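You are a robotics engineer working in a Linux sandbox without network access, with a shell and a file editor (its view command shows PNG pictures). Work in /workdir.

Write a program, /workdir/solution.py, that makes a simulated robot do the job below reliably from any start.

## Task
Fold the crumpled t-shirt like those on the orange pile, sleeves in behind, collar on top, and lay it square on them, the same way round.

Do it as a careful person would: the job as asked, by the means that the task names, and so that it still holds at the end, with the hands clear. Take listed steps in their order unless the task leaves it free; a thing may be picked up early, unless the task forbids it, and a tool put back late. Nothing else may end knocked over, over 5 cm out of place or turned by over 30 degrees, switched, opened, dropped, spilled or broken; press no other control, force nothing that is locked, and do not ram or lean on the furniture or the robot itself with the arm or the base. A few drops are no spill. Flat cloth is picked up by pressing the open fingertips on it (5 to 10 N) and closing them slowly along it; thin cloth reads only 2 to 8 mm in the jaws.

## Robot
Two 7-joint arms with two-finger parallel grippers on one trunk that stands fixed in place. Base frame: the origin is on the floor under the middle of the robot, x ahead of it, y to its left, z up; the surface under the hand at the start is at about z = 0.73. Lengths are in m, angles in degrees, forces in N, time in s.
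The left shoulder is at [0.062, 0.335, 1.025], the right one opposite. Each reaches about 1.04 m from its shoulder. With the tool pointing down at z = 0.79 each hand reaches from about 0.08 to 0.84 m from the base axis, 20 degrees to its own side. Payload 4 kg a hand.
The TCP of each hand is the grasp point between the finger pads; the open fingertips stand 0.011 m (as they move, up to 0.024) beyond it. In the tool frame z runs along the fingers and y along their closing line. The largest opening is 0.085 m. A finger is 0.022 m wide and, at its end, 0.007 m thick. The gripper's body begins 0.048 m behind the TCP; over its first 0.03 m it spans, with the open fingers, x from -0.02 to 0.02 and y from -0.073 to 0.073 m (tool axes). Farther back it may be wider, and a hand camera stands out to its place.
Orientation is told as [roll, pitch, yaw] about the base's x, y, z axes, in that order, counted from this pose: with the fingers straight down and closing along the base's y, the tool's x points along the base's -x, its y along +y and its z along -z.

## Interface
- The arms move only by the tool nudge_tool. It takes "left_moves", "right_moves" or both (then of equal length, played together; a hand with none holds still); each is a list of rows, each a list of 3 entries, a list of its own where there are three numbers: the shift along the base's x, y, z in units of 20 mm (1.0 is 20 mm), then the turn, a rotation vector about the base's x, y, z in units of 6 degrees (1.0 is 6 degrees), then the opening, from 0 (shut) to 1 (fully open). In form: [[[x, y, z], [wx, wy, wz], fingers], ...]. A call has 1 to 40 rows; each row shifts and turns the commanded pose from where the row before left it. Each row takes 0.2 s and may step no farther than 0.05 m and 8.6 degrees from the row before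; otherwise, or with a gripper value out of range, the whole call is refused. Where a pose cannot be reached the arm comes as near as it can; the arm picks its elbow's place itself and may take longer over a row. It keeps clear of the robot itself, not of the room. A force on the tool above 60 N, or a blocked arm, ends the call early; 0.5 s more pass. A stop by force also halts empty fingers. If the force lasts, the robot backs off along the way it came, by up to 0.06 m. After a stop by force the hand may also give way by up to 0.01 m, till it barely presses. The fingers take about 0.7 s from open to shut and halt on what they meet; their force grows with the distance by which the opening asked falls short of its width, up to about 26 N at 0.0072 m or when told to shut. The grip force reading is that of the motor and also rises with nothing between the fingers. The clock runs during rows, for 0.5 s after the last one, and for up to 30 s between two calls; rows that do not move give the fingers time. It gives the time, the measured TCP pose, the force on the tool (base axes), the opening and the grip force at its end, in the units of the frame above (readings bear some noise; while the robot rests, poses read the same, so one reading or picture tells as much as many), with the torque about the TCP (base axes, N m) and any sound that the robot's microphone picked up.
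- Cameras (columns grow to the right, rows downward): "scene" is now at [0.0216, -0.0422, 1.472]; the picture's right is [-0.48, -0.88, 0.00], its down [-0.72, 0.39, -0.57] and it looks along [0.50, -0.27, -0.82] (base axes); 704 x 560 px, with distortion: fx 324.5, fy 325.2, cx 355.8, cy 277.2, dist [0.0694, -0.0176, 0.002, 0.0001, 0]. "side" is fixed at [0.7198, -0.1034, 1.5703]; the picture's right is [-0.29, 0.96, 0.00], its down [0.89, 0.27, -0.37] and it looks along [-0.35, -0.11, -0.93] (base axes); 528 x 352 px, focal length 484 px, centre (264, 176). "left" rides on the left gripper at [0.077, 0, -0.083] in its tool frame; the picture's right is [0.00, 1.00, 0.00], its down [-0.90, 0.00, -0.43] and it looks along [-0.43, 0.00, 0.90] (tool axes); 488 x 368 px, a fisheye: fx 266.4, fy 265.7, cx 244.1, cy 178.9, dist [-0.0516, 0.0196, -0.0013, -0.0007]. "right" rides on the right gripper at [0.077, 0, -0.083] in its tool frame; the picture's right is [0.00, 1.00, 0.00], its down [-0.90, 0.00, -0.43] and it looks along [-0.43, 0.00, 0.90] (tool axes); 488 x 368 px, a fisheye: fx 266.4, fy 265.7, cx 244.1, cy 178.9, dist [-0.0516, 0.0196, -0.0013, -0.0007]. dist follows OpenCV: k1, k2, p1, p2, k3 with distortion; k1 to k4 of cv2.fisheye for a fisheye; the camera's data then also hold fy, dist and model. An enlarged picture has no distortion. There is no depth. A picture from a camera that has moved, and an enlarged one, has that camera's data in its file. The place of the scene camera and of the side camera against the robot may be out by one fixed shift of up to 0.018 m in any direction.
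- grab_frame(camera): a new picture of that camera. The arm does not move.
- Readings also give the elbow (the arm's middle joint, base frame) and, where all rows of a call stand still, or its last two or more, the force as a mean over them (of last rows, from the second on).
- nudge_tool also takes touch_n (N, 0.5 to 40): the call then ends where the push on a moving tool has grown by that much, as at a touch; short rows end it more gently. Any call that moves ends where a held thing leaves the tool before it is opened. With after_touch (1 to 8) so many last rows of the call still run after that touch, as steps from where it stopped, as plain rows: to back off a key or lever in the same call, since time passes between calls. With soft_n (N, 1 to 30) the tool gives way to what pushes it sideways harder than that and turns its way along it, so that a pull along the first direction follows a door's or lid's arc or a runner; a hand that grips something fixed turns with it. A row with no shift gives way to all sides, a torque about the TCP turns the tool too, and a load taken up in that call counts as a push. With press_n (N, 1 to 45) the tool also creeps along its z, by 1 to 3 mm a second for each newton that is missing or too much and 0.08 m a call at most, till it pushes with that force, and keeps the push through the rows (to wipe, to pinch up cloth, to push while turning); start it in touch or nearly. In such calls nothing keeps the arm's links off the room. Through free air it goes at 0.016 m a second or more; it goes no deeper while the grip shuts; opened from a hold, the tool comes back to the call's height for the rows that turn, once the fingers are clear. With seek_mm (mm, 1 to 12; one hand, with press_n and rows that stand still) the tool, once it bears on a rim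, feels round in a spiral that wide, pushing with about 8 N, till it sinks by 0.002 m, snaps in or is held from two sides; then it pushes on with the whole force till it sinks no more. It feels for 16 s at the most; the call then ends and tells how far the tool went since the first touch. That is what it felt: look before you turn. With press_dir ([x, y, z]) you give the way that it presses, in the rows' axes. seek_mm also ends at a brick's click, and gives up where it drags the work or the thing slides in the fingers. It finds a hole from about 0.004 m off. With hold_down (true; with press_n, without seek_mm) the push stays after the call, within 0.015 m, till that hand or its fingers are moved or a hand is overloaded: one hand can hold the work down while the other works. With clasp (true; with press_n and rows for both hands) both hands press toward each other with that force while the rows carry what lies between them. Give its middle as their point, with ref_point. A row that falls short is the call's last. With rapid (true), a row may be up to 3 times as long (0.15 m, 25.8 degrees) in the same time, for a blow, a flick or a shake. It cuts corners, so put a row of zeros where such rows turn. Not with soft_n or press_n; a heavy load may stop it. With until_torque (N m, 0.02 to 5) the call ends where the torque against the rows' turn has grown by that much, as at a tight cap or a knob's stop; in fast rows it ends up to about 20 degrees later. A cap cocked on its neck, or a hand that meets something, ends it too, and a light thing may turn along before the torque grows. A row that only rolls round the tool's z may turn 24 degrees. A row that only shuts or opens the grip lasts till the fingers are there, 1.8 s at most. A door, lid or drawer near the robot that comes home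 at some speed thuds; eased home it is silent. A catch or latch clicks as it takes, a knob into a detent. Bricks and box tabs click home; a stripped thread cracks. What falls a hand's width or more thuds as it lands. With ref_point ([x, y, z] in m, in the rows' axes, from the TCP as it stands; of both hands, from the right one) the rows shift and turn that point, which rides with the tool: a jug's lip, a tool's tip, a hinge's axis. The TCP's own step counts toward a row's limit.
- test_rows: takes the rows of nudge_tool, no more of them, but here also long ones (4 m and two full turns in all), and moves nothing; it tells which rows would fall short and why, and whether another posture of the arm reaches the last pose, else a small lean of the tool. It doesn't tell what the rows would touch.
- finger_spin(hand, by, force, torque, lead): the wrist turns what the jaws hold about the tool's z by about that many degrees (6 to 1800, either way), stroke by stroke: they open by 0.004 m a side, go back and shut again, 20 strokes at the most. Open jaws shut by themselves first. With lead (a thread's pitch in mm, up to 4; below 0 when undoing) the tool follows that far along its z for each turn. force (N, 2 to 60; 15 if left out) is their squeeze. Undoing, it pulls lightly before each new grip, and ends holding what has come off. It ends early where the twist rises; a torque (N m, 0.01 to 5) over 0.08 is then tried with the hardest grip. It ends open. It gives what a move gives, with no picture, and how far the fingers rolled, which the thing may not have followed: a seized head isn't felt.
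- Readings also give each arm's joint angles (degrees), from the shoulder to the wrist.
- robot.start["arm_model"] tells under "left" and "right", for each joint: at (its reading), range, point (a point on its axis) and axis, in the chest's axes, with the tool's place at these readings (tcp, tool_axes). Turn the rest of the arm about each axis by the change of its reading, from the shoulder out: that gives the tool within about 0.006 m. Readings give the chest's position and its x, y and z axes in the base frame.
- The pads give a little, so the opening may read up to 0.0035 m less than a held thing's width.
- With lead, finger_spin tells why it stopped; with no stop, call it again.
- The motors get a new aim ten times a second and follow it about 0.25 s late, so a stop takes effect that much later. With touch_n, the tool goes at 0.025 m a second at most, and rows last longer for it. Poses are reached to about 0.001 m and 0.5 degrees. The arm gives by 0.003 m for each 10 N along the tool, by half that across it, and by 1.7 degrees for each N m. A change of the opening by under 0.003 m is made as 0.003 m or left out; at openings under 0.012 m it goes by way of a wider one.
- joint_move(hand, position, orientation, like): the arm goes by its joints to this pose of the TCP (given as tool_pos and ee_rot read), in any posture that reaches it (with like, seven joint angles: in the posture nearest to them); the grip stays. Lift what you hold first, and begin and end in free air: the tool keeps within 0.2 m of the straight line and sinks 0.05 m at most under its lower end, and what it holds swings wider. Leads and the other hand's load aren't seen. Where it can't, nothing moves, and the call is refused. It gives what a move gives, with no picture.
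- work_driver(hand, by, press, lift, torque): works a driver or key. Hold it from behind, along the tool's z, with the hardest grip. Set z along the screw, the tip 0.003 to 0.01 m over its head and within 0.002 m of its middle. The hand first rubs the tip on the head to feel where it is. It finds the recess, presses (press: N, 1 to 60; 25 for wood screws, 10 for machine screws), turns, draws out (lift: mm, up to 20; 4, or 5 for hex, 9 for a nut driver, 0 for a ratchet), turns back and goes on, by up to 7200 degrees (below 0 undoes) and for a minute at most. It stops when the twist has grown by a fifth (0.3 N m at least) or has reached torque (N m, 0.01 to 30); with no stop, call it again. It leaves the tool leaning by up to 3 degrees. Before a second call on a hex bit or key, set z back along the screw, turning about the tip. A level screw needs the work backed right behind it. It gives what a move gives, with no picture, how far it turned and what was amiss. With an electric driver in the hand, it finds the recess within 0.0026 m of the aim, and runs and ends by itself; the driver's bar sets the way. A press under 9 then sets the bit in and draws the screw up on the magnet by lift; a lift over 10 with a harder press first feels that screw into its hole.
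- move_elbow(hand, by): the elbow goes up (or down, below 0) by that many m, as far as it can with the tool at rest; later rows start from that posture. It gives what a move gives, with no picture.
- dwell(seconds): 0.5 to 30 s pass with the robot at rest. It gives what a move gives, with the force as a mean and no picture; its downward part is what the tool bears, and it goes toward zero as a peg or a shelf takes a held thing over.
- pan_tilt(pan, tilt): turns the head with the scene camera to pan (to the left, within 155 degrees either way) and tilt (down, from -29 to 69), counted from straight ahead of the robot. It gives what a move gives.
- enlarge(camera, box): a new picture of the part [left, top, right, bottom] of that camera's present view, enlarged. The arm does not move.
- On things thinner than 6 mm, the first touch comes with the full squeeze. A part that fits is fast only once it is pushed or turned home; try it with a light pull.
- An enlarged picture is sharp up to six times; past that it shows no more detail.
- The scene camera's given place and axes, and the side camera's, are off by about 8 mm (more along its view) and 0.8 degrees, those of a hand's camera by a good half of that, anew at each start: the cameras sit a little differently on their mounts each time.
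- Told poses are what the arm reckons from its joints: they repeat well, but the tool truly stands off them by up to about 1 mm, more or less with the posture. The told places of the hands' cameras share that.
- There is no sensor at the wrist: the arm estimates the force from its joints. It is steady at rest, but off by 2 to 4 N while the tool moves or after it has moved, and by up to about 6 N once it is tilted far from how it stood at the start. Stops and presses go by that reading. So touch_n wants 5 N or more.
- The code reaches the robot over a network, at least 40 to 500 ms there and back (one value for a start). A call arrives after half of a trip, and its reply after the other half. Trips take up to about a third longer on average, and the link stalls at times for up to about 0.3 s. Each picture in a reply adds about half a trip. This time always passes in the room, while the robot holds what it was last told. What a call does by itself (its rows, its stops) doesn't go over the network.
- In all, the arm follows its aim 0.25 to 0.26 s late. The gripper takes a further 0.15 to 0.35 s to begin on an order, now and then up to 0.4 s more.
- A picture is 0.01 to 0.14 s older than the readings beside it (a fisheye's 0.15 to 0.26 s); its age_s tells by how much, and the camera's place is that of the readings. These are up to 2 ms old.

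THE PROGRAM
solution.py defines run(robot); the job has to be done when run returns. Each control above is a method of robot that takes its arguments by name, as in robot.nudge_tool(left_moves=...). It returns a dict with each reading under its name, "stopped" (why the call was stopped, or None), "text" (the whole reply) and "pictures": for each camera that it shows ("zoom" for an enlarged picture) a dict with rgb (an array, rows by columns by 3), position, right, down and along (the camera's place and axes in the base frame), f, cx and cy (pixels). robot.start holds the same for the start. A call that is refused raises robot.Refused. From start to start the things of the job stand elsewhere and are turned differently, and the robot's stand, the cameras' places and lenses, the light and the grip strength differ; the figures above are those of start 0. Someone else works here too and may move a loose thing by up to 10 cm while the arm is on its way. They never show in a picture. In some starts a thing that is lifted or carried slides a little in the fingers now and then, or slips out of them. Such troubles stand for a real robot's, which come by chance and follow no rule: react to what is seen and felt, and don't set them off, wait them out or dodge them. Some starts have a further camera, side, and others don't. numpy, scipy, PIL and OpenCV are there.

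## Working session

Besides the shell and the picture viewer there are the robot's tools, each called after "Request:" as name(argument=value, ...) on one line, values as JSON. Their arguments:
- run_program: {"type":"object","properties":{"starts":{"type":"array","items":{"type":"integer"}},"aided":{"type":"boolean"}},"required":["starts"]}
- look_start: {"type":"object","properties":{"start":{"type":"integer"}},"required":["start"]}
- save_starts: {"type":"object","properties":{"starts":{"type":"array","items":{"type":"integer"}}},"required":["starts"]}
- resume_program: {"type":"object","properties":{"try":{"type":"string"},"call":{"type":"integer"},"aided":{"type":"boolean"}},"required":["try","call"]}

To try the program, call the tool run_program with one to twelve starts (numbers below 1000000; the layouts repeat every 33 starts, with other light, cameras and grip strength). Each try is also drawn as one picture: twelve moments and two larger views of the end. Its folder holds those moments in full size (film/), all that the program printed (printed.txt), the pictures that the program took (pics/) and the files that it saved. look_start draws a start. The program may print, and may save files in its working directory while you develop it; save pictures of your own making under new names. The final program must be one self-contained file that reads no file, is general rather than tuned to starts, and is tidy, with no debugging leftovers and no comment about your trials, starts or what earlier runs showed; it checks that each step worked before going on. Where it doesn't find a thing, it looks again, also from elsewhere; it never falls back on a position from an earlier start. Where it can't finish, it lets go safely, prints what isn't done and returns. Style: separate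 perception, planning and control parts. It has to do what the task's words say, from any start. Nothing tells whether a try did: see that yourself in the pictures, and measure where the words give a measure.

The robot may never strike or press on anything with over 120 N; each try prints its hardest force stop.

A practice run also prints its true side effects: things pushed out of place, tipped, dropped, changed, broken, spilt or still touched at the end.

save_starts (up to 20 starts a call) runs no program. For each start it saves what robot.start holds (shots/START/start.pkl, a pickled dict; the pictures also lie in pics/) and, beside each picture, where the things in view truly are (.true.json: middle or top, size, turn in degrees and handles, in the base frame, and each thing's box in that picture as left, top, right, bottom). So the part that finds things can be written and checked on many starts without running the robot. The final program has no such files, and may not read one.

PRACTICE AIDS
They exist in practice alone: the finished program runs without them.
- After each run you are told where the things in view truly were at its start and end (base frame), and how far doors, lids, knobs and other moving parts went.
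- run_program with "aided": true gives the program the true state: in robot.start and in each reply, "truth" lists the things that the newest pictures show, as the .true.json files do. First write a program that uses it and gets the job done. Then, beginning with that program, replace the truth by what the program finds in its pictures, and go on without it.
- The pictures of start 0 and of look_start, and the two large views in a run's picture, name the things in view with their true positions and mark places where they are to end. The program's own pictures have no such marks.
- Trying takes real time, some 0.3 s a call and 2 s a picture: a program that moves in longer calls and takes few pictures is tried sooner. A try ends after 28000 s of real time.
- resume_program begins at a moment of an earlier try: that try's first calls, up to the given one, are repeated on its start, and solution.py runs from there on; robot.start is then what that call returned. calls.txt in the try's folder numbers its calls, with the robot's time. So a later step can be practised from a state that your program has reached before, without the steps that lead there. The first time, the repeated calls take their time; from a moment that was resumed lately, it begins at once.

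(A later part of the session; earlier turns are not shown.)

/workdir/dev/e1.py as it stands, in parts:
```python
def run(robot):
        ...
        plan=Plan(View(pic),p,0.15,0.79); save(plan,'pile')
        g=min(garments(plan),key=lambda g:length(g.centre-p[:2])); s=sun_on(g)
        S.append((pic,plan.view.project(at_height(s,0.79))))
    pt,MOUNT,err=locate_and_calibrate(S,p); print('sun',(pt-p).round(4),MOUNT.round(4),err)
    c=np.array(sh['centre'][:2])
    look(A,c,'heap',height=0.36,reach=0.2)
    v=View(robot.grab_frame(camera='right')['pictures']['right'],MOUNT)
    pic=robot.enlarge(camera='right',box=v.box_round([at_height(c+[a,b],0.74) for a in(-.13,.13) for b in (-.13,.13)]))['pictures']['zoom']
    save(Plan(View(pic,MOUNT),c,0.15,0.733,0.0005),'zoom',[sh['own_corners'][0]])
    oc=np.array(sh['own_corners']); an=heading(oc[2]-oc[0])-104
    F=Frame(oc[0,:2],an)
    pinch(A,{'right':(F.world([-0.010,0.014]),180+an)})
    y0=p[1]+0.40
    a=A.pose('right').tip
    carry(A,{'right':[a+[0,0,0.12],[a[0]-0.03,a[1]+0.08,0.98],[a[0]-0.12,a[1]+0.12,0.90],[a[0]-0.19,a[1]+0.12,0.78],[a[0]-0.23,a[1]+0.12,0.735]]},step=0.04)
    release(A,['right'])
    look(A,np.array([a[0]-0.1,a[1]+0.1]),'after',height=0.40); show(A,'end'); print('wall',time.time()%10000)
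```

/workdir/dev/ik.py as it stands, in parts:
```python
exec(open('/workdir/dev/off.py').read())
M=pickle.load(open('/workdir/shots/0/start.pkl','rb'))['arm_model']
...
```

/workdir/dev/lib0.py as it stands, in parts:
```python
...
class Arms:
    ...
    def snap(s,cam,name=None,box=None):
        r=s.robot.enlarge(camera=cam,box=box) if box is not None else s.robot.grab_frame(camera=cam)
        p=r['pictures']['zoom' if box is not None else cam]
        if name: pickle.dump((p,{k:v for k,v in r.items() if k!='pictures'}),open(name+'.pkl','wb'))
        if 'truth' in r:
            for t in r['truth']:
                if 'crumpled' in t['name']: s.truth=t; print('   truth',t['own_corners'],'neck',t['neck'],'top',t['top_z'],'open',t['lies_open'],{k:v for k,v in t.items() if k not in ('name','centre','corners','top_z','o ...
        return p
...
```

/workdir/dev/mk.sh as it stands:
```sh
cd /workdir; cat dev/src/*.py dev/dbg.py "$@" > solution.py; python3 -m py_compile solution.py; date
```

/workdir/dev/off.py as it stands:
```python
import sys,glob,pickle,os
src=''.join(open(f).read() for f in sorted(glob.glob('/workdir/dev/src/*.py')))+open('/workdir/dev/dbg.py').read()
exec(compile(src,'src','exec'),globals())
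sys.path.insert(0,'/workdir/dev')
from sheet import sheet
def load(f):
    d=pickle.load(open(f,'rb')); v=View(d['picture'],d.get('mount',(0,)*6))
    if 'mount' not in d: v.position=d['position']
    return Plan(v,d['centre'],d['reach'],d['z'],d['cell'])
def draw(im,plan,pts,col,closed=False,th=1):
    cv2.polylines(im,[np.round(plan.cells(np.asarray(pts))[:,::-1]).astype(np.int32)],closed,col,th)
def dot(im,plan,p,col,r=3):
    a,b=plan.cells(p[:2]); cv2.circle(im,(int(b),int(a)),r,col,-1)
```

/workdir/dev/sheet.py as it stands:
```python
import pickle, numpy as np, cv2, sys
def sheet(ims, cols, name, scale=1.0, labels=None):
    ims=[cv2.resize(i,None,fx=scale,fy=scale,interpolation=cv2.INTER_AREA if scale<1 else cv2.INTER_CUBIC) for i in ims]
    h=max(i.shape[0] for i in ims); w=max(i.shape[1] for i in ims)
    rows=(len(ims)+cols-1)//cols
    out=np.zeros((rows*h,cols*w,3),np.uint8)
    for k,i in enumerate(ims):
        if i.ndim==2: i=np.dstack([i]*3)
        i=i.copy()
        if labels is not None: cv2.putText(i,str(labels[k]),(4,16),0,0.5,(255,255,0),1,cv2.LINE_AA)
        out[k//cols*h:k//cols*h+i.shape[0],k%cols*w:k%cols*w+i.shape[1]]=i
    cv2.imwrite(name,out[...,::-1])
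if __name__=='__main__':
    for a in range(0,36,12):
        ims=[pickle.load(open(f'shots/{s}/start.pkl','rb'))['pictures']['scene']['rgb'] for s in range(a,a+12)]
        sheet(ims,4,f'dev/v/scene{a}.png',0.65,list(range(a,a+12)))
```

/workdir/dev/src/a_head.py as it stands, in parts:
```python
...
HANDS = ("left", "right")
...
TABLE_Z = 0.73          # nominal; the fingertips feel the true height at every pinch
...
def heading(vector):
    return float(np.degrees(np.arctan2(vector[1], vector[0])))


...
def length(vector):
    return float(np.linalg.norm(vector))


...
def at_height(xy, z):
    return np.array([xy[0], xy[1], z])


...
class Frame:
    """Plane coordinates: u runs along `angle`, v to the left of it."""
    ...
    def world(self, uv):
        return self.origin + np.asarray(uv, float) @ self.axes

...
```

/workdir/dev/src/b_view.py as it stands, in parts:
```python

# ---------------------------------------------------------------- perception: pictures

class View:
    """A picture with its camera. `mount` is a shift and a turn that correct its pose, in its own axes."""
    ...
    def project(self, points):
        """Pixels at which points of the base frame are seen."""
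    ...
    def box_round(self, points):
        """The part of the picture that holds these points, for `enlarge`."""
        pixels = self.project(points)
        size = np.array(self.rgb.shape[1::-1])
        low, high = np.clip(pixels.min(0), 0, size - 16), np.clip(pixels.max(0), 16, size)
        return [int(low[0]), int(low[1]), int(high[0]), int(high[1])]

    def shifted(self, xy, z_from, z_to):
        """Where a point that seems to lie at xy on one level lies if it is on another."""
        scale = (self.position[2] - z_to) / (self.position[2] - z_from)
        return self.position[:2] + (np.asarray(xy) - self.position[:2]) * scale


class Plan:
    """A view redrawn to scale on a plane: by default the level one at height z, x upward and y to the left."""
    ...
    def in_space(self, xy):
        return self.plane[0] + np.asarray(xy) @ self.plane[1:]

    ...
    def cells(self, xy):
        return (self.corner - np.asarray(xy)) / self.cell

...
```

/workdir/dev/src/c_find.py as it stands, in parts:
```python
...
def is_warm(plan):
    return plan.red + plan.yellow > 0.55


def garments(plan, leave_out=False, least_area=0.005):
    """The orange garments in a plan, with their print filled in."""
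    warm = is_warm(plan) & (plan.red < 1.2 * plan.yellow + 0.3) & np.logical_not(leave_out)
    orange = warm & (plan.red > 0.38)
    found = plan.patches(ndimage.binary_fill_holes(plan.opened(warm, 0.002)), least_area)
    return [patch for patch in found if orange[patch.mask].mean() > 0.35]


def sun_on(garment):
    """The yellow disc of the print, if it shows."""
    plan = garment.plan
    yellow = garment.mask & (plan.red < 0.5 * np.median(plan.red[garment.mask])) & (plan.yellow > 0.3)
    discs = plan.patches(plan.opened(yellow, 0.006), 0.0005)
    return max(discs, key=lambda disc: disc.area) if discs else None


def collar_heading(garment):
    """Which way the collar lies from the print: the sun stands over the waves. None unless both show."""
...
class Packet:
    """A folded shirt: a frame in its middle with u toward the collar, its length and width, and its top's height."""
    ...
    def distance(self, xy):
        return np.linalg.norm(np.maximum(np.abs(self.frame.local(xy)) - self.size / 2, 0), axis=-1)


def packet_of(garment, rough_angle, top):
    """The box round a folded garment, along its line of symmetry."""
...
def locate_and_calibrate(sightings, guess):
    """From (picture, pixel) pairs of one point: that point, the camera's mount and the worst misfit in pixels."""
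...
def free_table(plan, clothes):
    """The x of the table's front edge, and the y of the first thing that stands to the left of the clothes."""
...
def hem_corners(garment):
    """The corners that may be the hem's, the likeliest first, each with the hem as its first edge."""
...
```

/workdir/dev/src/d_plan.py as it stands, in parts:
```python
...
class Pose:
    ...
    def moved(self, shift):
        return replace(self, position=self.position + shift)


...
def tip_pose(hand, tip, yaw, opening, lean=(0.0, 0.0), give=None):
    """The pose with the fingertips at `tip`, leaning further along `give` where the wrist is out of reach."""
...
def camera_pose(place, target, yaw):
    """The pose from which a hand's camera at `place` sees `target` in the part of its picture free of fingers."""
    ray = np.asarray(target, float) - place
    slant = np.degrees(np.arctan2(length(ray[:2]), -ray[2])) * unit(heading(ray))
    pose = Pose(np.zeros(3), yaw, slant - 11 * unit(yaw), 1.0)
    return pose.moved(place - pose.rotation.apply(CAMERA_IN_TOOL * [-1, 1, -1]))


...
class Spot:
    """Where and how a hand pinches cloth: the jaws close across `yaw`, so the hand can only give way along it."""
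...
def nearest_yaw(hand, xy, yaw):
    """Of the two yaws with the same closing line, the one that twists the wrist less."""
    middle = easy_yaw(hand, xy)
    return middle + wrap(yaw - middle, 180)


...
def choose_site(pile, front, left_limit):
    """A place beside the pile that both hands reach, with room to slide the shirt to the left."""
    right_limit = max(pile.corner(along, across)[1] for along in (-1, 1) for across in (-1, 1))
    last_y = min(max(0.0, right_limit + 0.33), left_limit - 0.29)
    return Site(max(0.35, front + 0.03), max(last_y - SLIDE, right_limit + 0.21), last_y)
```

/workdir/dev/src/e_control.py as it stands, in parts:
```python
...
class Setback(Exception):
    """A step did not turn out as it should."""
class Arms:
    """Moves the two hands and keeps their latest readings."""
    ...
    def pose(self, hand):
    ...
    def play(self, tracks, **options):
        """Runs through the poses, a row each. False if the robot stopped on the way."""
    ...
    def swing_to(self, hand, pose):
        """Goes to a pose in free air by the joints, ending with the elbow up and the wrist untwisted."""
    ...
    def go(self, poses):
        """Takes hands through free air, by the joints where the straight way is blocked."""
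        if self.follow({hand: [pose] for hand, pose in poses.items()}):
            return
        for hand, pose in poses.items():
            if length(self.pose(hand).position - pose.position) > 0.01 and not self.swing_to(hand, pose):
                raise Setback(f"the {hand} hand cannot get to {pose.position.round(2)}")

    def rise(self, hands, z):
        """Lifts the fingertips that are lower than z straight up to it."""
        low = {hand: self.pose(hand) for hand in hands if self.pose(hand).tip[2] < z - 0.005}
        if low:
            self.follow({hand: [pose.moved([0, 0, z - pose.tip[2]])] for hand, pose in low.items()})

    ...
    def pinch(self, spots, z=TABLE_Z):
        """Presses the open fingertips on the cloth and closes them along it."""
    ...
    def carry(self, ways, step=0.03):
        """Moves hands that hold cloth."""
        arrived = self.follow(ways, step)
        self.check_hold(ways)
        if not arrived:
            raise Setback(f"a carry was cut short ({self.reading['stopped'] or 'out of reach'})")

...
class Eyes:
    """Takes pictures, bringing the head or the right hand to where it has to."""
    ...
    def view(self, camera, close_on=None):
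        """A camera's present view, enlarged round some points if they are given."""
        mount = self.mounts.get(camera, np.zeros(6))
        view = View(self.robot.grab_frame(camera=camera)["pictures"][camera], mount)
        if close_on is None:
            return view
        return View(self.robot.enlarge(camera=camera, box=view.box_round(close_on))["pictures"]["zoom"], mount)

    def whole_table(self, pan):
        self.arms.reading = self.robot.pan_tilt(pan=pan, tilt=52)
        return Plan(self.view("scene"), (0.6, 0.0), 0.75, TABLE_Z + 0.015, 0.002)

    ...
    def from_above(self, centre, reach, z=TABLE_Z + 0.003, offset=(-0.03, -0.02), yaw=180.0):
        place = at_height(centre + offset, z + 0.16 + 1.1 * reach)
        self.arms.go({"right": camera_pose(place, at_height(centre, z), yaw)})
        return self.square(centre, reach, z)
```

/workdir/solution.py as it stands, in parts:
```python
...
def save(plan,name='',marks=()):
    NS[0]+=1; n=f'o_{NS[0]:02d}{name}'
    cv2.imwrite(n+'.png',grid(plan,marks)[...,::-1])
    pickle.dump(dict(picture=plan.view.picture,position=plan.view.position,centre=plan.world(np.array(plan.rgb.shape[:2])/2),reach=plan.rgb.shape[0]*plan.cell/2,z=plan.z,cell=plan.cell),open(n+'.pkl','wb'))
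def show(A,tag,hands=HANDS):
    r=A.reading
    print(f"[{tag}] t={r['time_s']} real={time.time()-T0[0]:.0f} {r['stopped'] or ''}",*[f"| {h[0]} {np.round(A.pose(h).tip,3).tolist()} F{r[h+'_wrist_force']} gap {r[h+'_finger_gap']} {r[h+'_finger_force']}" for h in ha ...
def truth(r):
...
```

```bash
cd /workdir && cat > dev/src/f_job.py <<'E'


# ---------------------------------------------------------------- the job

PARKED = {"left": tip_pose("left", [0.32, 0.30, 0.92], 170, 1.0), "right": tip_pose("right", [0.28, -0.37, 0.92], 180, 1.0)}


class Job:
    """The steps of the job, each of which looks at what the one before it left."""

    def __init__(self, robot):
        self.arms = Arms(robot)
        self.eyes = Eyes(self.arms)
        self.pile = self.site = None

    def survey(self):
        """Finds the pile and a place to work."""
        for hand in HANDS:
            if not self.arms.swing_to(hand, PARKED[hand]):
                self.arms.go({hand: PARKED[hand]})
        for pan in (-8, -35, 25):
            plan = self.eyes.whole_table(pan)
            clothes = garments(plan)
            suns = [sun_on(garment) for garment in clothes if collar_heading(garment) is not None]
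            if suns:
                break
        else:
            raise Setback("the pile is not in sight")
        sun = max(suns, key=lambda patch: patch.area)
        self.calibrate(at_height(plan.view.shifted(sun.centre, plan.z, TABLE_Z + 0.06), TABLE_Z + 0.06))
        self.site = choose_site(self.pile, *free_table(plan, clothes))

    def calibrate(self, guess):
        """Views the sun on the pile from several sides, for its height and for how the right camera sits."""
        sightings = []
        for offset, yaw in (((-0.05, 0.15), 190), ((-0.05, 0.09), 255), ((-0.04, 0.02), 125), ((-0.03, 0.0), 180)):
            self.arms.go({"right": camera_pose(guess + at_height(offset, 0.3), guess, yaw)})
            plan = Plan(self.eyes.view("right"), guess, 0.15, guess[2])
            suns = [sun for sun in map(sun_on, garments(plan)) if sun]
            if suns:
                sun = min(suns, key=lambda patch: length(patch.centre - guess[:2]))
                sightings.append((plan.view.picture, plan.view.project(plan.in_space(sun.centre))))
        if len(sightings) < 3:
            raise Setback("the pile's print is not in sight")
        sun, mount, misfit = locate_and_calibrate(sightings, guess)
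        if misfit > 1.5:
            raise Setback("the views of the pile disagree")
        self.eyes.mounts["right"] = mount
        self.measure_pile(sun[:2], sun[2])

    def measure_pile(self, near, top):
        plan = self.eyes.from_above(near, 0.14, top - 0.008)
        printed = [garment for garment in garments(plan) if collar_heading(garment) is not None]
        if not printed:
            raise Setback("the pile is not in sight")
        garment = min(printed, key=lambda patch: length(patch.centre - near))
        self.pile = packet_of(garment, collar_heading(garment), top)

    def shirt_in(self, plan):
        """The loose shirt in a plan, or None."""
        pile = self.pile.distance(plan.view.shifted(plan.grid, plan.z, self.pile.top)) < 0.012
        found = garments(plan, pile | (self.pile.distance(plan.grid) < 0.015))
        return max(found, key=lambda patch: patch.area) if found else None

    def find_shirt(self):
        """Roughly where the loose shirt lies."""
        self.arms.rise(HANDS, TABLE_Z + 0.15)
        self.arms.go(PARKED)
        for pan in (-8, -35, 25):
            shirt = self.shirt_in(self.eyes.whole_table(pan))
            if shirt:
                return shirt.centre
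        raise Setback("the shirt is not in sight")

    def look_at_shirt(self, near, reach):
        """The loose shirt from above, whole."""
        for _ in range(3):
            shirt = self.shirt_in(self.eyes.from_above(near, reach))
            if shirt and np.abs(shirt.points - near).max() < reach - 0.005:
                return shirt
            near = shirt.centre if shirt else self.find_shirt()
            reach = min(reach + 0.03, 0.25)
        raise Setback("the shirt is not in sight as a whole")
E
cat > dev/dbg.py <<'E'


import pickle, time
T0=[time.time()]
def grid(plan,marks=()):
    im=plan.rgb.copy(); H,W=im.shape[:2]
    for k in range(-30,30):
        v=k*0.05; r,c=np.round(plan.cells([v,v])).astype(int)
        if 0<=r<H: cv2.putText(im,f'{v:.2f}',(2,r+4),0,0.4,(255,255,0),1); im[r,40::10]=(255,255,255)
        if 0<=c<W: cv2.putText(im,f'{v:.2f}',(c-16,12),0,0.4,(255,255,0),1); im[16::10,c]=(255,255,255)
    for m in marks:
        r,c=plan.cells(m[:2]); cv2.circle(im,(int(c),int(r)),3,(0,255,0),-1)
    return im
NS=[0]
def save(plan,name='',marks=(),**extra):
    NS[0]+=1; n=f'o_{NS[0]:02d}{name}'
    cv2.imwrite(n+'.png',grid(plan,marks)[...,::-1])
    pickle.dump(dict(picture=plan.view.picture,position=plan.view.position,axes=plan.view.axes,centre=plan.world(np.array(plan.rgb.shape[:2])/2),reach=plan.rgb.shape[0]*plan.cell/2,z=plan.z,cell=plan.cell,plane=plan.plane,**extra),open(n+'.pkl','wb'))
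def show(A,tag,hands=HANDS):
    r=A.reading
    print(f"[{tag}] t={r['time_s']} real={time.time()-T0[0]:.0f} {r['stopped'] or ''}",*[f"| {h[0]} {np.round(A.pose(h).tip,3).tolist()} gap {r[h+'_finger_gap']}" for h in hands])
def truth(r,say=True):
    for t in r.get('truth',[]):
        if 'crumpled' in t['name']:
            if say: print('   truth',t['own_corners'],t['neck'],'top',t['top_z'],'open',t['lies_open'])
            return t
Z=np.zeros(2)
def side(A,p,r=0.14,cam='scene'):
    v=View(A.robot.grab_frame(camera=cam)['pictures'][cam])
    A.robot.enlarge(camera=cam,box=v.box_round([np.array(p)+[a,b,c] for a in(-r,r) for b in (-r,r) for c in (-r/2,r/2)]))
_square=Eyes.square
def square(self,*a,**k):
    p=_square(self,*a,**k); save(p,'sq'); return p
Eyes.square=square
_wt=Eyes.whole_table
def wt(self,*a,**k):
    p=_wt(self,*a,**k); save(p,'scene'); return p
Eyes.whole_table=wt
_sw=Arms.swing_to
def sw(self,hand,pose):
    ok=_sw(self,hand,pose)
    if self.reading['time_s']>25 or not ok: print('   swing',hand,pose.position.round(2),ok)
    return ok
Arms.swing_to=sw
E
python3 - <<'E'
s=open('/workdir/dev/off.py').read()
a=s.index('def load'); b=s.index('def draw')
s=s[:a]+'''def load(f):
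    d=pickle.load(open(f,'rb')); v=View(d['picture']); v.position=d['position']; v.axes=d.get('axes',v.axes)
    p=Plan(v,d['centre'],d['reach'],d['z'],d['cell'],d.get('plane')); p.extra=d; return p
'''+s[b:]
open('/workdir/dev/off.py','w').write(s)
E
cat > dev/e3.py <<'E'
def run(robot):
    J=Job(robot); A,Y=J.arms,J.eyes
    J.survey(); P=J.pile
    print('pile',P.frame.origin.round(3),round(P.frame.angle,1),P.size.round(3),round(P.top,3),J.site)
    shirt=J.look_at_shirt(J.find_shirt(),0.15)
    m,c=hem_corners(shirt)[0]
    mode=int(abs(robot.start['left_tool_pos'][0])*1e4)%2
    xy=c.point+0.014*c.edges[1]+0.012*c.edges[0] if mode==0 else c.point+0.012*c.edges[1]+0.016*c.edges[0]
    yaw=nearest_yaw('right',xy,heading(c.edges[0])) if mode==0 else heading(c.edges[0])%360+90
    print('mode',mode,'merit',round(m,1),c.point.round(3),round(yaw))
    A.pinch({'right':Spot(xy,yaw)}); show(A,'pinched',['right'])
    H=np.array([0.46,J.site.first_y-0.03]); y0=yaw-20
    A.carry({'right':[tip_pose('right',at_height(xy,0.85),yaw,0),tip_pose('right',at_height(0.7*xy+0.3*H,1.0),yaw,0),tip_pose('right',at_height(H,1.15),y0,0)]},step=0.04)
    L=tip_pose('left',[H[0],H[1]+0.20,0.96],270,1.0,lean=(0,-65))
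    A.go({'left':tip_pose('left',[H[0]-0.05,H[1]+0.3,0.95],230,1.0,lean=(0,-25))}); A.go({'left':L}); show(A,'hung')
    print(A.reading['left_joint angles'],A.reading['right_joint angles'])
    for k in range(7):
        y=y0+(-90+30*k if mode==0 else 30-30*k)
        A.carry({'right':[tip_pose('right',at_height(H,1.15),y,0)]})
        r=robot.grab_frame(camera='left'); t=truth(r,False); tip=A.pose('right').tip
        plan=Plan(View(r['pictures']['left']),(0.94,H[0]),0.24,plane=[[0,H[1],0],[0,0,1],[1,0,0]])
        B=np.array(t['own_corners'][1])
        save(plan,'hang',[B[[2,0]]],truth=t,yaw=A.pose('right').yaw,tip=tip)
        if k in (0,6): print(round(y),(B-tip).round(3),round(heading(B-tip)-y+360)%360)
    side(A,[*H,0.95],0.25)
E
sh dev/mk.sh dev/e3.py
```

```text
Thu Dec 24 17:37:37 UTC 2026
```

Request:
run_program(starts=[0,1,8,24,26,11], aided=true)

```text
start 0: the program ran to its end; ended at 80 s after 43 calls; force stops 0; side effects: shirt is still touched; picture: runs/023_start0/film.png
truly, at the start (base frame, m): crumpled t-shirt middle [0.604, -0.153, 0.75], its own corners (two of the hem, then the upper outer ends) [[0.652, -0.257, 0.732], [0.564, -0.174, 0.731], [0.611, -0.087, 0.731], [0.682, -0.17, 0.737]], the middle of its top edge [0.62, -0.197, 0.742], 27% lying open; folded orange t-shirt middle [0.61, -0.436, 0.78], turned -90.0 degrees; folded orange t-shirt middle [0.615, -0.432, 0.76], turned -89.0 degrees; red peg middle [0.52, 0.287, 0.774], turned -90.0 degrees; red peg middle [0.56, 0.287, 0.774], turned -90.0 degrees; folded orange t-shirt middle [0.608, -0.44, 0.74], turned -91.0 degrees; red peg middle [0.6, 0.287, 0.774], turned -90.0 degrees; red peg middle [0.64, 0.287, 0.774], turned -90.0 degrees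; red peg middle [0.68, 0.287, 0.774], turned -90.0 degrees; red peg middle [0.72, 0.287, 0.774], turned -90.0 degrees
truly, at the end (base frame, m): crumpled t-shirt middle [0.461, -0.187, 0.94], its own corners (two of the hem, then the upper outer ends) [[0.46, -0.157, 1.149], [0.484, -0.133, 0.924], [0.527, -0.171, 0.757], [0.405, -0.156, 0.902]], the middle of its top edge [0.401, -0.211, 0.827], 13% lying open; red peg middle [0.52, 0.287, 0.774], turned -90.0 degrees; red peg middle [0.56, 0.287, 0.774], turned -90.0 degrees; red peg middle [0.6, 0.287, 0.774], turned -90.0 degrees; red peg middle [0.64, 0.287, 0.774], turned -90.0 degrees; red peg middle [0.68, 0.287, 0.774], turned -90.0 degrees; red peg middle [0.72, 0.287, 0.774], turned -90.0 degrees
pile [ 0.612 -0.436] -1.1 [0.169 0.162] 0.785 Site(hem_x=0.35, first_y=-0.14, last_y=-0.010000000000000009)
mode 1 merit 3.7 [ 0.65  -0.258] 257
[pinched] t=57.0 real=121  | r [0.638, -0.242, 0.732] gap 0.0057
[hung] t=65.4 real=188  | l [0.46, 0.03, 0.96] gap 0.0851 | r [0.459, -0.171, 1.147] gap 0.003
[-22.1, 39.1, -31.2, 114.4, -66.8, 51.3, -39.0] [-12.0, 25.7, -61.0, 62.6, 23.0, 103.2, 16.5]
267 [-0.02  -0.032 -0.227] 331
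87 [ 0.028  0.03  -0.225] 320

start 1: the program ran to its end; ended at 68 s after 44 calls; force stops 0; side effects: shirt is still touched; picture: runs/023_start1/film.png
truly, at the start (base frame, m): crumpled t-shirt middle [0.643, -0.062, 0.75], its own corners (two of the hem, then the upper outer ends) [[0.716, -0.15, 0.732], [0.609, -0.091, 0.731], [0.634, 0.004, 0.731], [0.722, -0.059, 0.737]], the middle of its top edge [0.67, -0.1, 0.742], 26% lying open; folded orange t-shirt middle [0.66, -0.336, 0.78], turned -90.0 degrees; folded orange t-shirt middle [0.665, -0.332, 0.76], turned -89.0 degrees; folded orange t-shirt middle [0.658, -0.34, 0.74], turned -91.0 degrees; red peg middle [0.57, 0.387, 0.774], turned -90.0 degrees
truly, at the end (base frame, m): crumpled t-shirt middle [0.453, -0.083, 0.941], its own corners (two of the hem, then the upper outer ends) [[0.465, -0.061, 1.15], [0.51, -0.135, 0.945], [0.423, -0.112, 0.757], [0.503, -0.052, 0.892]], the middle of its top edge [0.388, -0.098, 0.825], 12% lying open; red peg middle [0.57, 0.387, 0.774], turned -90.0 degrees; red peg middle [0.61, 0.387, 0.774], turned -90.0 degrees; red peg middle [0.65, 0.387, 0.774], turned -90.0 degrees; red peg middle [0.69, 0.387, 0.774], turned -90.0 degrees; red peg middle [0.77, 0.387, 0.774], turned -90.0 degrees
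   swing right [ 0.28 -0.37  0.94] False
pile [ 0.662 -0.335] -1.2 [0.163 0.158] 0.785 Site(hem_x=0.35, first_y=np.float64(-0.04454774330761982), last_y=np.float64(0.0754522566923802))
mode 0 merit 3.7 [ 0.715 -0.148] 184
[pinched] t=47.0 real=112  | r [0.702, -0.132, 0.732] gap 0.0053
[hung] t=55.4 real=178  | l [0.46, 0.126, 0.96] gap 0.0851 | r [0.458, -0.077, 1.145] gap 0.0033
[-24.0, 36.7, -14.4, 111.7, -60.4, 69.0, -36.2] [27.2, 24.0, -9.3, 53.8, 3.6, 103.0, -51.1]
74 [-0.024  0.08  -0.205] 33
254 [ 0.039 -0.074 -0.204] 45

start 8: the program ran to its end; ended at 66 s after 43 calls; force stops 0; side effects: shirt is still touched; picture: runs/023_start8/film.png
truly, at the start (base frame, m): crumpled t-shirt middle [0.571, -0.248, 0.75], its own corners (two of the hem, then the upper outer ends) [[0.612, -0.355, 0.732], [0.529, -0.265, 0.731], [0.583, -0.182, 0.731], [0.647, -0.27, 0.737]], the middle of its top edge [0.584, -0.293, 0.742], 26% lying open; folded orange t-shirt middle [0.56, -0.536, 0.78], turned -90.0 degrees; folded orange t-shirt middle [0.565, -0.532, 0.76], turned -89.0 degrees; folded orange t-shirt middle [0.558, -0.54, 0.74], turned -91.0 degrees; red peg middle [0.55, 0.187, 0.774], turned -90.0 degrees; red peg middle [0.51, 0.187, 0.774], turned -90.0 degrees; red peg middle [0.59, 0.187, 0.774], turned -90.0 degrees; red peg middle [0.47, 0.187, 0.774], turned -90.0 degrees; red peg middle [0.63, 0.187, 0.774], turned -90.0 degrees; red peg middle [0.67, 0.187, 0.774], turned -90.0 degrees
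truly, at the end (base frame, m): crumpled t-shirt middle [0.454, -0.284, 0.941], its own corners (two of the hem, then the upper outer ends) [[0.468, -0.264, 1.156], [0.5, -0.319, 0.939], [0.498, -0.324, 0.762], [0.487, -0.207, 0.893]], the middle of its top edge [0.416, -0.242, 0.823], 13% lying open; red peg middle [0.47, 0.187, 0.774], turned -90.0 degrees; red peg middle [0.51, 0.187, 0.774], turned -90.0 degrees; red peg middle [0.55, 0.187, 0.774], turned -90.0 degrees; red peg middle [0.59, 0.187, 0.774], turned -90.0 degrees; red peg middle [0.63, 0.187, 0.774], turned -90.0 degrees; red peg middle [0.67, 0.187, 0.774], turned -90.0 degrees
pile [ 0.562 -0.535] -1.6 [0.165 0.159] 0.784 Site(hem_x=0.35, first_y=np.float64(-0.24331977350806652), last_y=-0.11400000000000005)
mode 0 merit 3.9 [ 0.612 -0.353] 164
[pinched] t=45.9 real=118  | r [0.604, -0.336, 0.732] gap 0.0058
[hung] t=53.5 real=181  | l [0.46, -0.073, 0.96] gap 0.0851 | r [0.459, -0.274, 1.147] gap 0.0051
[-16.6, 45.7, -46.9, 111.3, -69.6, 32.3, -43.9] [-17.2, 16.0, -36.3, 67.8, 9.2, 99.3, -52.4]
54 [-0.035  0.052 -0.212] 70
234 [ 0.034 -0.057 -0.211] 66

start 24: the program ran to its end; ended at 73 s after 44 calls; force stops 0; side effects: shirt is still touched; picture: runs/023_start24/film.png
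truly, at the start (base frame, m): crumpled t-shirt middle [0.523, -0.087, 0.75], its own corners (two of the hem, then the upper outer ends) [[0.571, -0.191, 0.732], [0.483, -0.107, 0.731], [0.531, -0.021, 0.731], [0.601, -0.105, 0.737]], the middle of its top edge [0.539, -0.131, 0.742], 26% lying open; folded orange t-shirt middle [0.56, -0.336, 0.78], turned -90.0 degrees; folded orange t-shirt middle [0.566, -0.331, 0.76], turned -89.0 degrees; folded orange t-shirt middle [0.558, -0.34, 0.74], turned -91.0 degrees; red peg middle [0.55, 0.387, 0.774], turned -90.0 degrees; red peg middle [0.51, 0.387, 0.774], turned -90.0 degrees; red peg middle [0.59, 0.387, 0.774], turned -90.0 degrees; red peg middle [0.47, 0.387, 0.774], turned -90.0 degrees; red peg middle [0.63, 0.387, 0.774], turned -90.0 degrees; red peg middle [0.67, 0.387, 0.774], turned -90.0 degrees
truly, at the end (base frame, m): crumpled t-shirt middle [0.445, -0.085, 0.945], its own corners (two of the hem, then the upper outer ends) [[0.468, -0.06, 1.152], [0.518, -0.081, 0.95], [0.414, -0.089, 0.763], [0.499, -0.065, 0.892]], the middle of its top edge [0.395, -0.071, 0.826], 11% lying open; red peg middle [0.47, 0.387, 0.774], turned -90.0 degrees; red peg middle [0.51, 0.387, 0.774], turned -90.0 degrees; red peg middle [0.55, 0.387, 0.774], turned -90.0 degrees; red peg middle [0.59, 0.387, 0.774], turned -90.0 degrees; red peg middle [0.63, 0.387, 0.774], turned -90.0 degrees
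   swing right [ 0.48 -0.31  1.01] True
pile [ 0.564 -0.334] -1.6 [0.167 0.161] 0.784 Site(hem_x=0.35, first_y=np.float64(-0.04176842451276039), last_y=np.float64(0.07823157548723964))
mode 0 merit 3.7 [ 0.57  -0.191] 166
[pinched] t=50.5 real=89  | r [0.561, -0.173, 0.732] gap 0.0033
[hung] t=58.8 real=149  | l [0.46, 0.128, 0.96] gap 0.0851 | r [0.46, -0.073, 1.145] gap 0.0033
[-26.2, 37.3, -17.1, 111.8, -59.4, 67.7, -37.0] [27.0, 24.4, -10.9, 53.1, 4.8, 103.2, -70.4]
56 [-0.057  0.016 -0.201] 109
236 [ 0.058 -0.014 -0.2  ] 111

start 26: the program ran to its end; ended at 78 s after 43 calls; force stops 0; side effects: shirt is still touched; picture: runs/023_start26/film.png
truly, at the start (base frame, m): crumpled t-shirt middle [0.704, -0.288, 0.75], its own corners (two of the hem, then the upper outer ends) [[0.786, -0.369, 0.732], [0.674, -0.322, 0.731], [0.688, -0.224, 0.731], [0.783, -0.277, 0.737]], the middle of its top edge [0.735, -0.324, 0.742], 26% lying open; folded orange t-shirt middle [0.71, -0.536, 0.78], turned -90.0 degrees; folded orange t-shirt middle [0.716, -0.531, 0.76], turned -89.0 degrees; folded orange t-shirt middle [0.708, -0.54, 0.74], turned -91.0 degrees; red peg middle [0.62, 0.187, 0.774], turned -90.0 degrees; red peg middle [0.66, 0.187, 0.774], turned -90.0 degrees; red peg middle [0.7, 0.187, 0.774], turned -90.0 degrees
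truly, at the end (base frame, m): crumpled t-shirt middle [0.467, -0.271, 0.948], its own corners (two of the hem, then the upper outer ends) [[0.454, -0.239, 1.148], [0.426, -0.244, 0.924], [0.477, -0.196, 0.771], [0.4, -0.298, 0.907]], the middle of its top edge [0.478, -0.329, 0.838], 13% lying open; red peg middle [0.62, 0.187, 0.774], turned -90.0 degrees; red peg middle [0.66, 0.187, 0.774], turned -90.0 degrees; red peg middle [0.7, 0.187, 0.774], turned -90.0 degrees; red peg middle [0.74, 0.187, 0.774], turned -90.0 degrees; red peg middle [0.78, 0.187, 0.774], turned -90.0 degrees
pile [ 0.712 -0.535] -1.4 [0.162 0.157] 0.787 Site(hem_x=0.3660000000000001, first_y=-0.22400000000000003, last_y=-0.09400000000000003)
mode 1 merit 3.6 [ 0.784 -0.368] 278
[pinched] t=53.2 real=94  | r [0.768, -0.359, 0.733] gap 0.0033
[hung] t=62.1 real=179  | l [0.461, -0.053, 0.96] gap 0.0851 | r [0.459, -0.254, 1.144] gap 0.0033
[-16.5, 43.1, -41.5, 112.3, -71.5, 37.7, -40.8] [-25.1, 20.5, -56.8, 67.9, 17.6, 100.2, 51.8]
288 [ 0.019 -0.02  -0.226] 25
108 [-0.026  0.019 -0.226] 36

start 11: the program crashed; ended at 37 s after 13 calls; force stops 0; side effects: none; picture: runs/023_start11/film.png
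truly, at the start (base frame, m): crumpled t-shirt middle [0.679, -0.123, 0.75], its own corners (two of the hem, then the upper outer ends) [[0.758, -0.206, 0.732], [0.647, -0.156, 0.731], [0.665, -0.058, 0.731], [0.758, -0.114, 0.737]], the middle of its top edge [0.709, -0.159, 0.742], 26% lying open; red peg middle [0.62, 0.337, 0.774], turned -90.0 degrees; red peg middle [0.66, 0.337, 0.774], turned -90.0 degrees; folded orange t-shirt middle [0.71, -0.386, 0.78], turned -90.0 degrees; red peg middle [0.7, 0.337, 0.774], turned -90.0 degrees; folded orange t-shirt middle [0.715, -0.382, 0.76], turned -89.0 degrees; folded orange t-shirt middle [0.708, -0.39, 0.74], turned -91.0 degrees; red peg middle [0.74, 0.337, 0.774], turned -90.0 degrees; red peg middle [0.78, 0.337, 0.774], turned -90.0 degrees; red peg middle [0.82, 0.337, 0.774], turned -90.0 degrees
truly, at the end (base frame, m): crumpled t-shirt middle [0.679, -0.123, 0.75], its own corners (two of the hem, then the upper outer ends) [[0.758, -0.206, 0.732], [0.647, -0.156, 0.731], [0.665, -0.058, 0.731], [0.758, -0.114, 0.737]], the middle of its top edge [0.709, -0.159, 0.742], 26% lying open; folded orange t-shirt middle [0.71, -0.386, 0.78], turned -90.0 degrees; folded orange t-shirt middle [0.715, -0.382, 0.76], turned -89.0 degrees; folded orange t-shirt middle [0.708, -0.39, 0.74], turned -91.0 degrees; red peg middle [0.62, 0.337, 0.774], turned -90.0 degrees; red peg middle [0.66, 0.337, 0.774], turned -90.0 degrees; red peg middle [0.7, 0.337, 0.774], turned -90.0 degrees
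   swing right [ 0.63 -0.38  1.01] True
Traceback (most recent call last):
  File "solution.py", line 724, in run
    J.survey(); P=J.pile
    ~~~~~~~~^^
  File "solution.py", line 624, in survey
    self.calibrate(at_height(plan.view.shifted(sun.centre, plan.z, TABLE_Z + 0.06), TABLE_Z + 0.06))
    ~~~~~~~~~~~~~~^^^^^^^^^^^^^^^^^^^^^^^^^^^^^^^^^^^^^^^^^^^^^^^^^^^^^^^^^^^^^^^^^^^^^^^^^^^^^^^^^^
  File "solution.py", line 638, in calibrate
    raise Setback("the pile's print is not in sight")
<run_path>.Setback: the pile's print is not in sight
```

```bash
cd /workdir && python3 - <<'E'
exec(open('dev/off.py').read())
ims=[];lab=[]
for s in (0,1,8,24,26):
    for f in sorted(glob.glob(f'runs/023_start{s}/o_*hang.png')):
        i=cv2.imread(f)[...,::-1][:, 120:360]; ims.append(cv2.resize(i,None,fx=0.62,fy=0.62,interpolation=cv2.INTER_AREA)); lab.append(s)
sheet(ims,14,'dev/v/a.png',0.9,lab)
E
ls runs/023_start11/pics runs/023_start11; cat runs/023_start11/calls.txt runs/023_start0/calls.txt | tr '\n' ';'
```

```text
runs/023_start11:
calls.txt
film
film.png
o_01scene.pkl
o_01scene.png
pics
printed.txt
solution.py

runs/023_start11/pics:
000_left.json
000_left.png
000_right.json
000_right.png
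000_scene.json
000_scene.png
000_side.json
000_side.png
006_scene.json
006_scene.png
008_right.json
008_right.png
012_right.json
012_right.png
015_right.json
015_right.png
017_right.json
017_right.png
1 8.0 s joint_move;2 17.1 s joint_move;3 18.4 s pan_tilt;4 18.6 s grab_frame;5 22.0 s nudge_tool;6 22.2 s grab_frame;7 25.6 s nudge_tool;8 28.7 s joint_move;9 28.9 s grab_frame;10 33.0 s nudge_tool;11 33.2 s grab_frame;12 36.3 s nudge_tool;13 36.5 s grab_frame;1 7.7 s joint_move;2 16.5 s joint_move;3 17.9 s pan_tilt;4 18.1 s grab_frame;5 21.3 s nudge_tool;6 21.6 s grab_frame;7 24.4 s nudge_tool;8 24.7 s grab_frame;9 29.8 s nudge_tool;10 30.0 s grab_frame;11 32.5 s nudge_tool;12 32.8 s grab_frame;13 33.9 s nudge_tool;14 34.1 s grab_frame;15 34.5 s enlarge;16 37.1 s nudge_tool;17 38.3 s pan_tilt;18 38.5 s grab_frame;19 42.2 s nudge_tool;20 42.4 s grab_frame;21 42.8 s enlarge;22 46.9 s nudge_tool;23 48.4 s nudge_tool;24 57.0 s nudge_tool;25 60.5 s nudge_tool;26 63.0 s nudge_tool;27 65.4 s nudge_tool;28 66.9 s nudge_tool;29 67.2 s grab_frame;30 68.9 s nudge_tool;31 69.2 s grab_frame;32 70.9 s nudge_tool;33 71.1 s grab_frame;34 72.8 s nudge_tool;35 73.1 s grab_frame;36 74.9 s nudge_tool;37 75.2 s grab_frame;38 76.9 s nudge_tool;39 77.1 s grab_frame;40 78.8 s nudge_tool;41 79.1 s grab_frame;42 79.5 s grab_frame;43 79.8 s enlarge;
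```

View /workdir/dev/v/a.png

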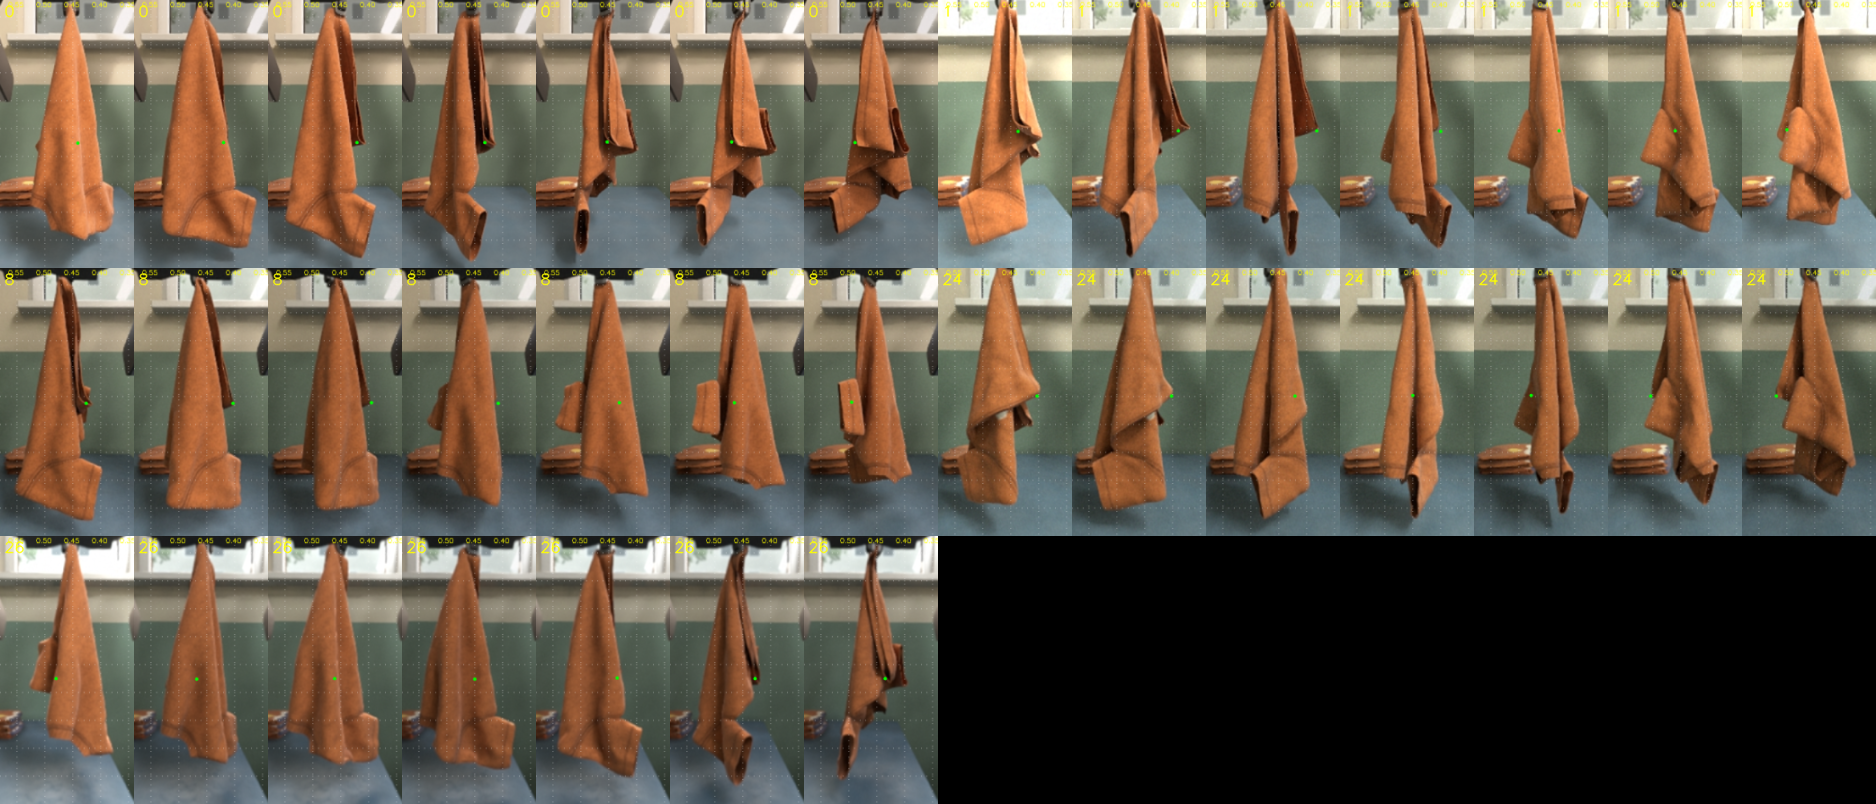

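```bash
cd /workdir && python3 - <<'E'
exec(open('dev/off.py').read())
fs=['runs/023_start11/o_01scene.png']+sorted(glob.glob('runs/023_start11/pics/0[01][1-9]_right.png'))+['runs/023_start0/o_02sq.png']
ims=[cv2.imread(f)[...,::-1] for f in fs]
ims=[cv2.resize(i,None,fx=400/max(i.shape),fy=400/max(i.shape),interpolation=cv2.INTER_AREA) for i in ims]
sheet(ims,3,'dev/v/a.png',1,[f[5:] for f in fs])
p=load('runs/023_start11/o_01scene.pkl')
for g in garments(p): s=sun_on(g); print(g.centre,g.area,s and s.centre,collar_heading(g))
import json
for f in fs[1:5]:
    pic=json.load(open(f[:-3]+'json')); pic['rgb']=cv2.imread(f)[...,::-1]
    try:
        p=Plan(View(pic),[0.686,-0.38],0.15,0.79)
    except Exception as e: print(pic.keys()); break
    for g in garments(p): s=sun_on(g); print(g.centre,g.area,s and s.centre,np.median(p.red[g.mask]),np.median(p.yellow[g.mask]),p.red[145:155,145:155].mean(),p.yellow[145:155,145:155].mean())
E
```

```text
[ 0.74679216 -0.40892182] 0.022459999999999997 [ 0.72064596 -0.41534161] -7.770291252720662
[ 0.67441916 -0.1449488 ] 0.021796 None None
[ 0.71827362 -0.37749591] 0.019421 [ 0.6880902  -0.37689477] 0.46192932 0.48058987 0.10059319 0.75915223
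[ 0.71829209 -0.37921538] 0.017077 None 0.43105316 0.46497583 0.0005306339 0.37643516
[ 0.72131473 -0.38992784] 0.016878 None 0.4357164 0.47327447 -0.00017501354 0.35315487
[ 0.7194671  -0.38789658] 0.018632 [ 0.68775435 -0.38033988] 0.45695734 0.4827292 0.030464912 0.5640634
```

View /workdir/dev/v/a.png

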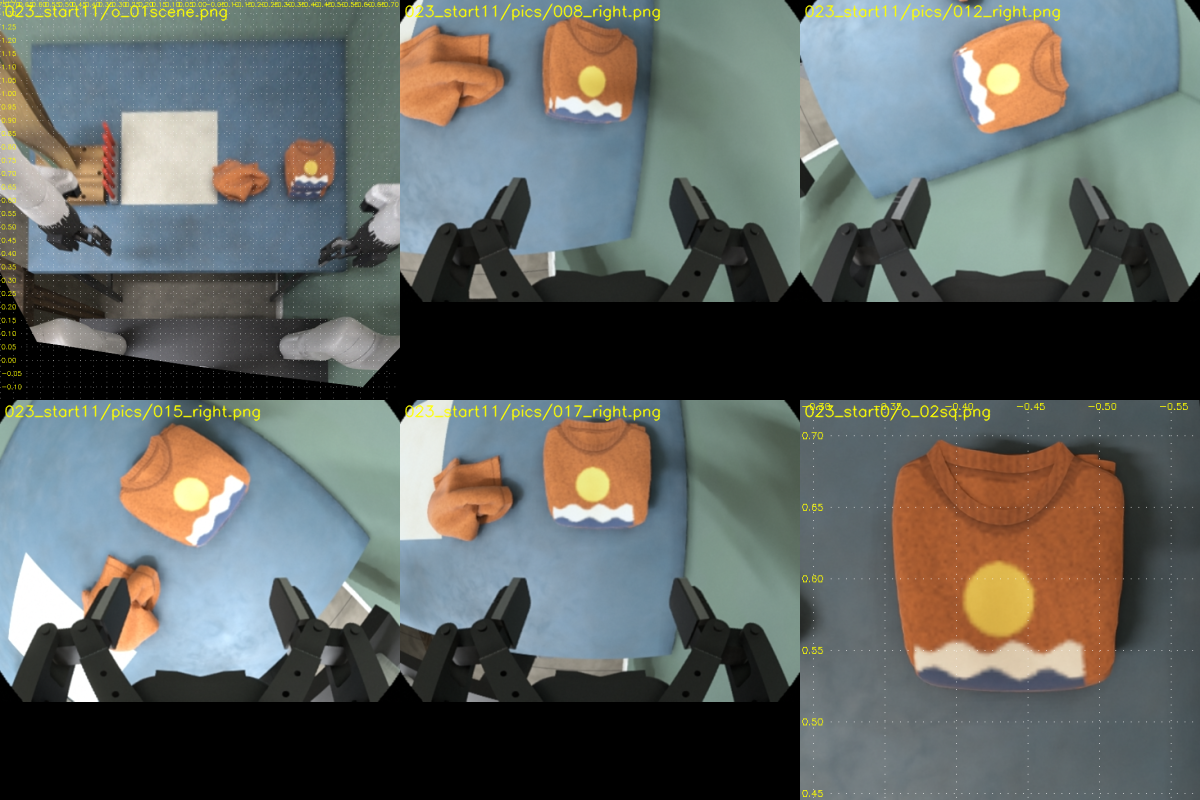

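```bash
cd /workdir && python3 - <<'E'
s=open('dev/src/c_find.py').read()
s=s.replace('''    return plan.red + plan.yellow > 0.55
''','''    """Orange or yellow, also where the picture is overexposed."""
    return (plan.red + plan.yellow > 0.55) | ((plan.rgb[..., 0] > 245) & (plan.yellow > 0.28))
''').replace("& (plan.yellow > 0.3)\n","& is_warm(plan)\n")
open('dev/src/c_find.py','w').write(s)
E
cat >> dev/dbg.py <<'E'
def cheat(J):
    r=J.arms.robot.start; th=r['truth']
    c=max([t['centre'] for t in th if 'folded' in t['name']],key=lambda c:c[2])
    J.pile=Packet(Frame(np.array(c[:2]),0.0),np.array([0.166,0.159]),0.786); J.site=choose_site(J.pile,c[0]-0.355,c[1]+0.725)
E
cat > dev/e3.py <<'E'
def run(robot):
    J=Job(robot); A,Y=J.arms,J.eyes; cheat(J)
    for hand in HANDS: A.swing_to(hand, PARKED[hand])
    shirt=J.look_at_shirt(np.array(truth(robot.start,False)['centre'][:2]),0.15)
    m,c=hem_corners(shirt)[0]
    d=c.edges.sum(0); d/=length(d); xy=c.point+0.021*d
    yaw=nearest_yaw('right',xy,heading(d)+90)
    A.pinch({'right':Spot(xy,yaw)}); show(A,'pinched',['right'])
    H=np.array([0.46,J.site.first_y-0.03]); y0=200
    A.carry({'right':[tip_pose('right',at_height(xy,0.85),yaw,0),tip_pose('right',at_height(0.7*xy+0.3*H,1.0),yaw,0),tip_pose('right',at_height(H,1.15),y0,0)]},step=0.04)
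    L=tip_pose('left',[H[0],H[1]+0.20,0.96],270,1.0,lean=(0,-65))
    A.go({'left':tip_pose('left',[H[0]-0.05,H[1]+0.3,0.95],230,1.0,lean=(0,-25))}); A.go({'left':L})
    def view(y):
        A.carry({'right':[tip_pose('right',at_height(H,1.15),y,0)]})
        r=robot.grab_frame(camera='left'); t=truth(r,False); tip=A.pose('right').tip
        plan=Plan(View(r['pictures']['left']),(0.94,H[0]),0.24,plane=[[0,H[1],0],[0,0,1],[1,0,0]])
        B=np.array(t['own_corners'][1]); S=np.array(t['own_corners'][3])
        save(plan,'hang',[B[[2,0]]],truth=t,yaw=A.pose('right').yaw,tip=tip)
        return 'B r %.3f z %.3f at %d; S at %d'%(length((B-tip)[:2]),(B-tip)[2],round(heading(B-tip)-y+360)%360,round(heading(S-tip)-y+360)%360)
    view(240); view(195); print(view(150))
    p=A.pose('right')
    A.play({'right':[p.moved([0,0,z]) for z in (-0.06,0.03,-0.06,0.03,-0.06,0.03,0,0,0,0)]},rapid=True); show(A,'shaken',['right'])
    print(view(150)); view(105); view(195); view(240)
E
sh dev/mk.sh dev/e3.py
```

```text
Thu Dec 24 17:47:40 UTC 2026
```

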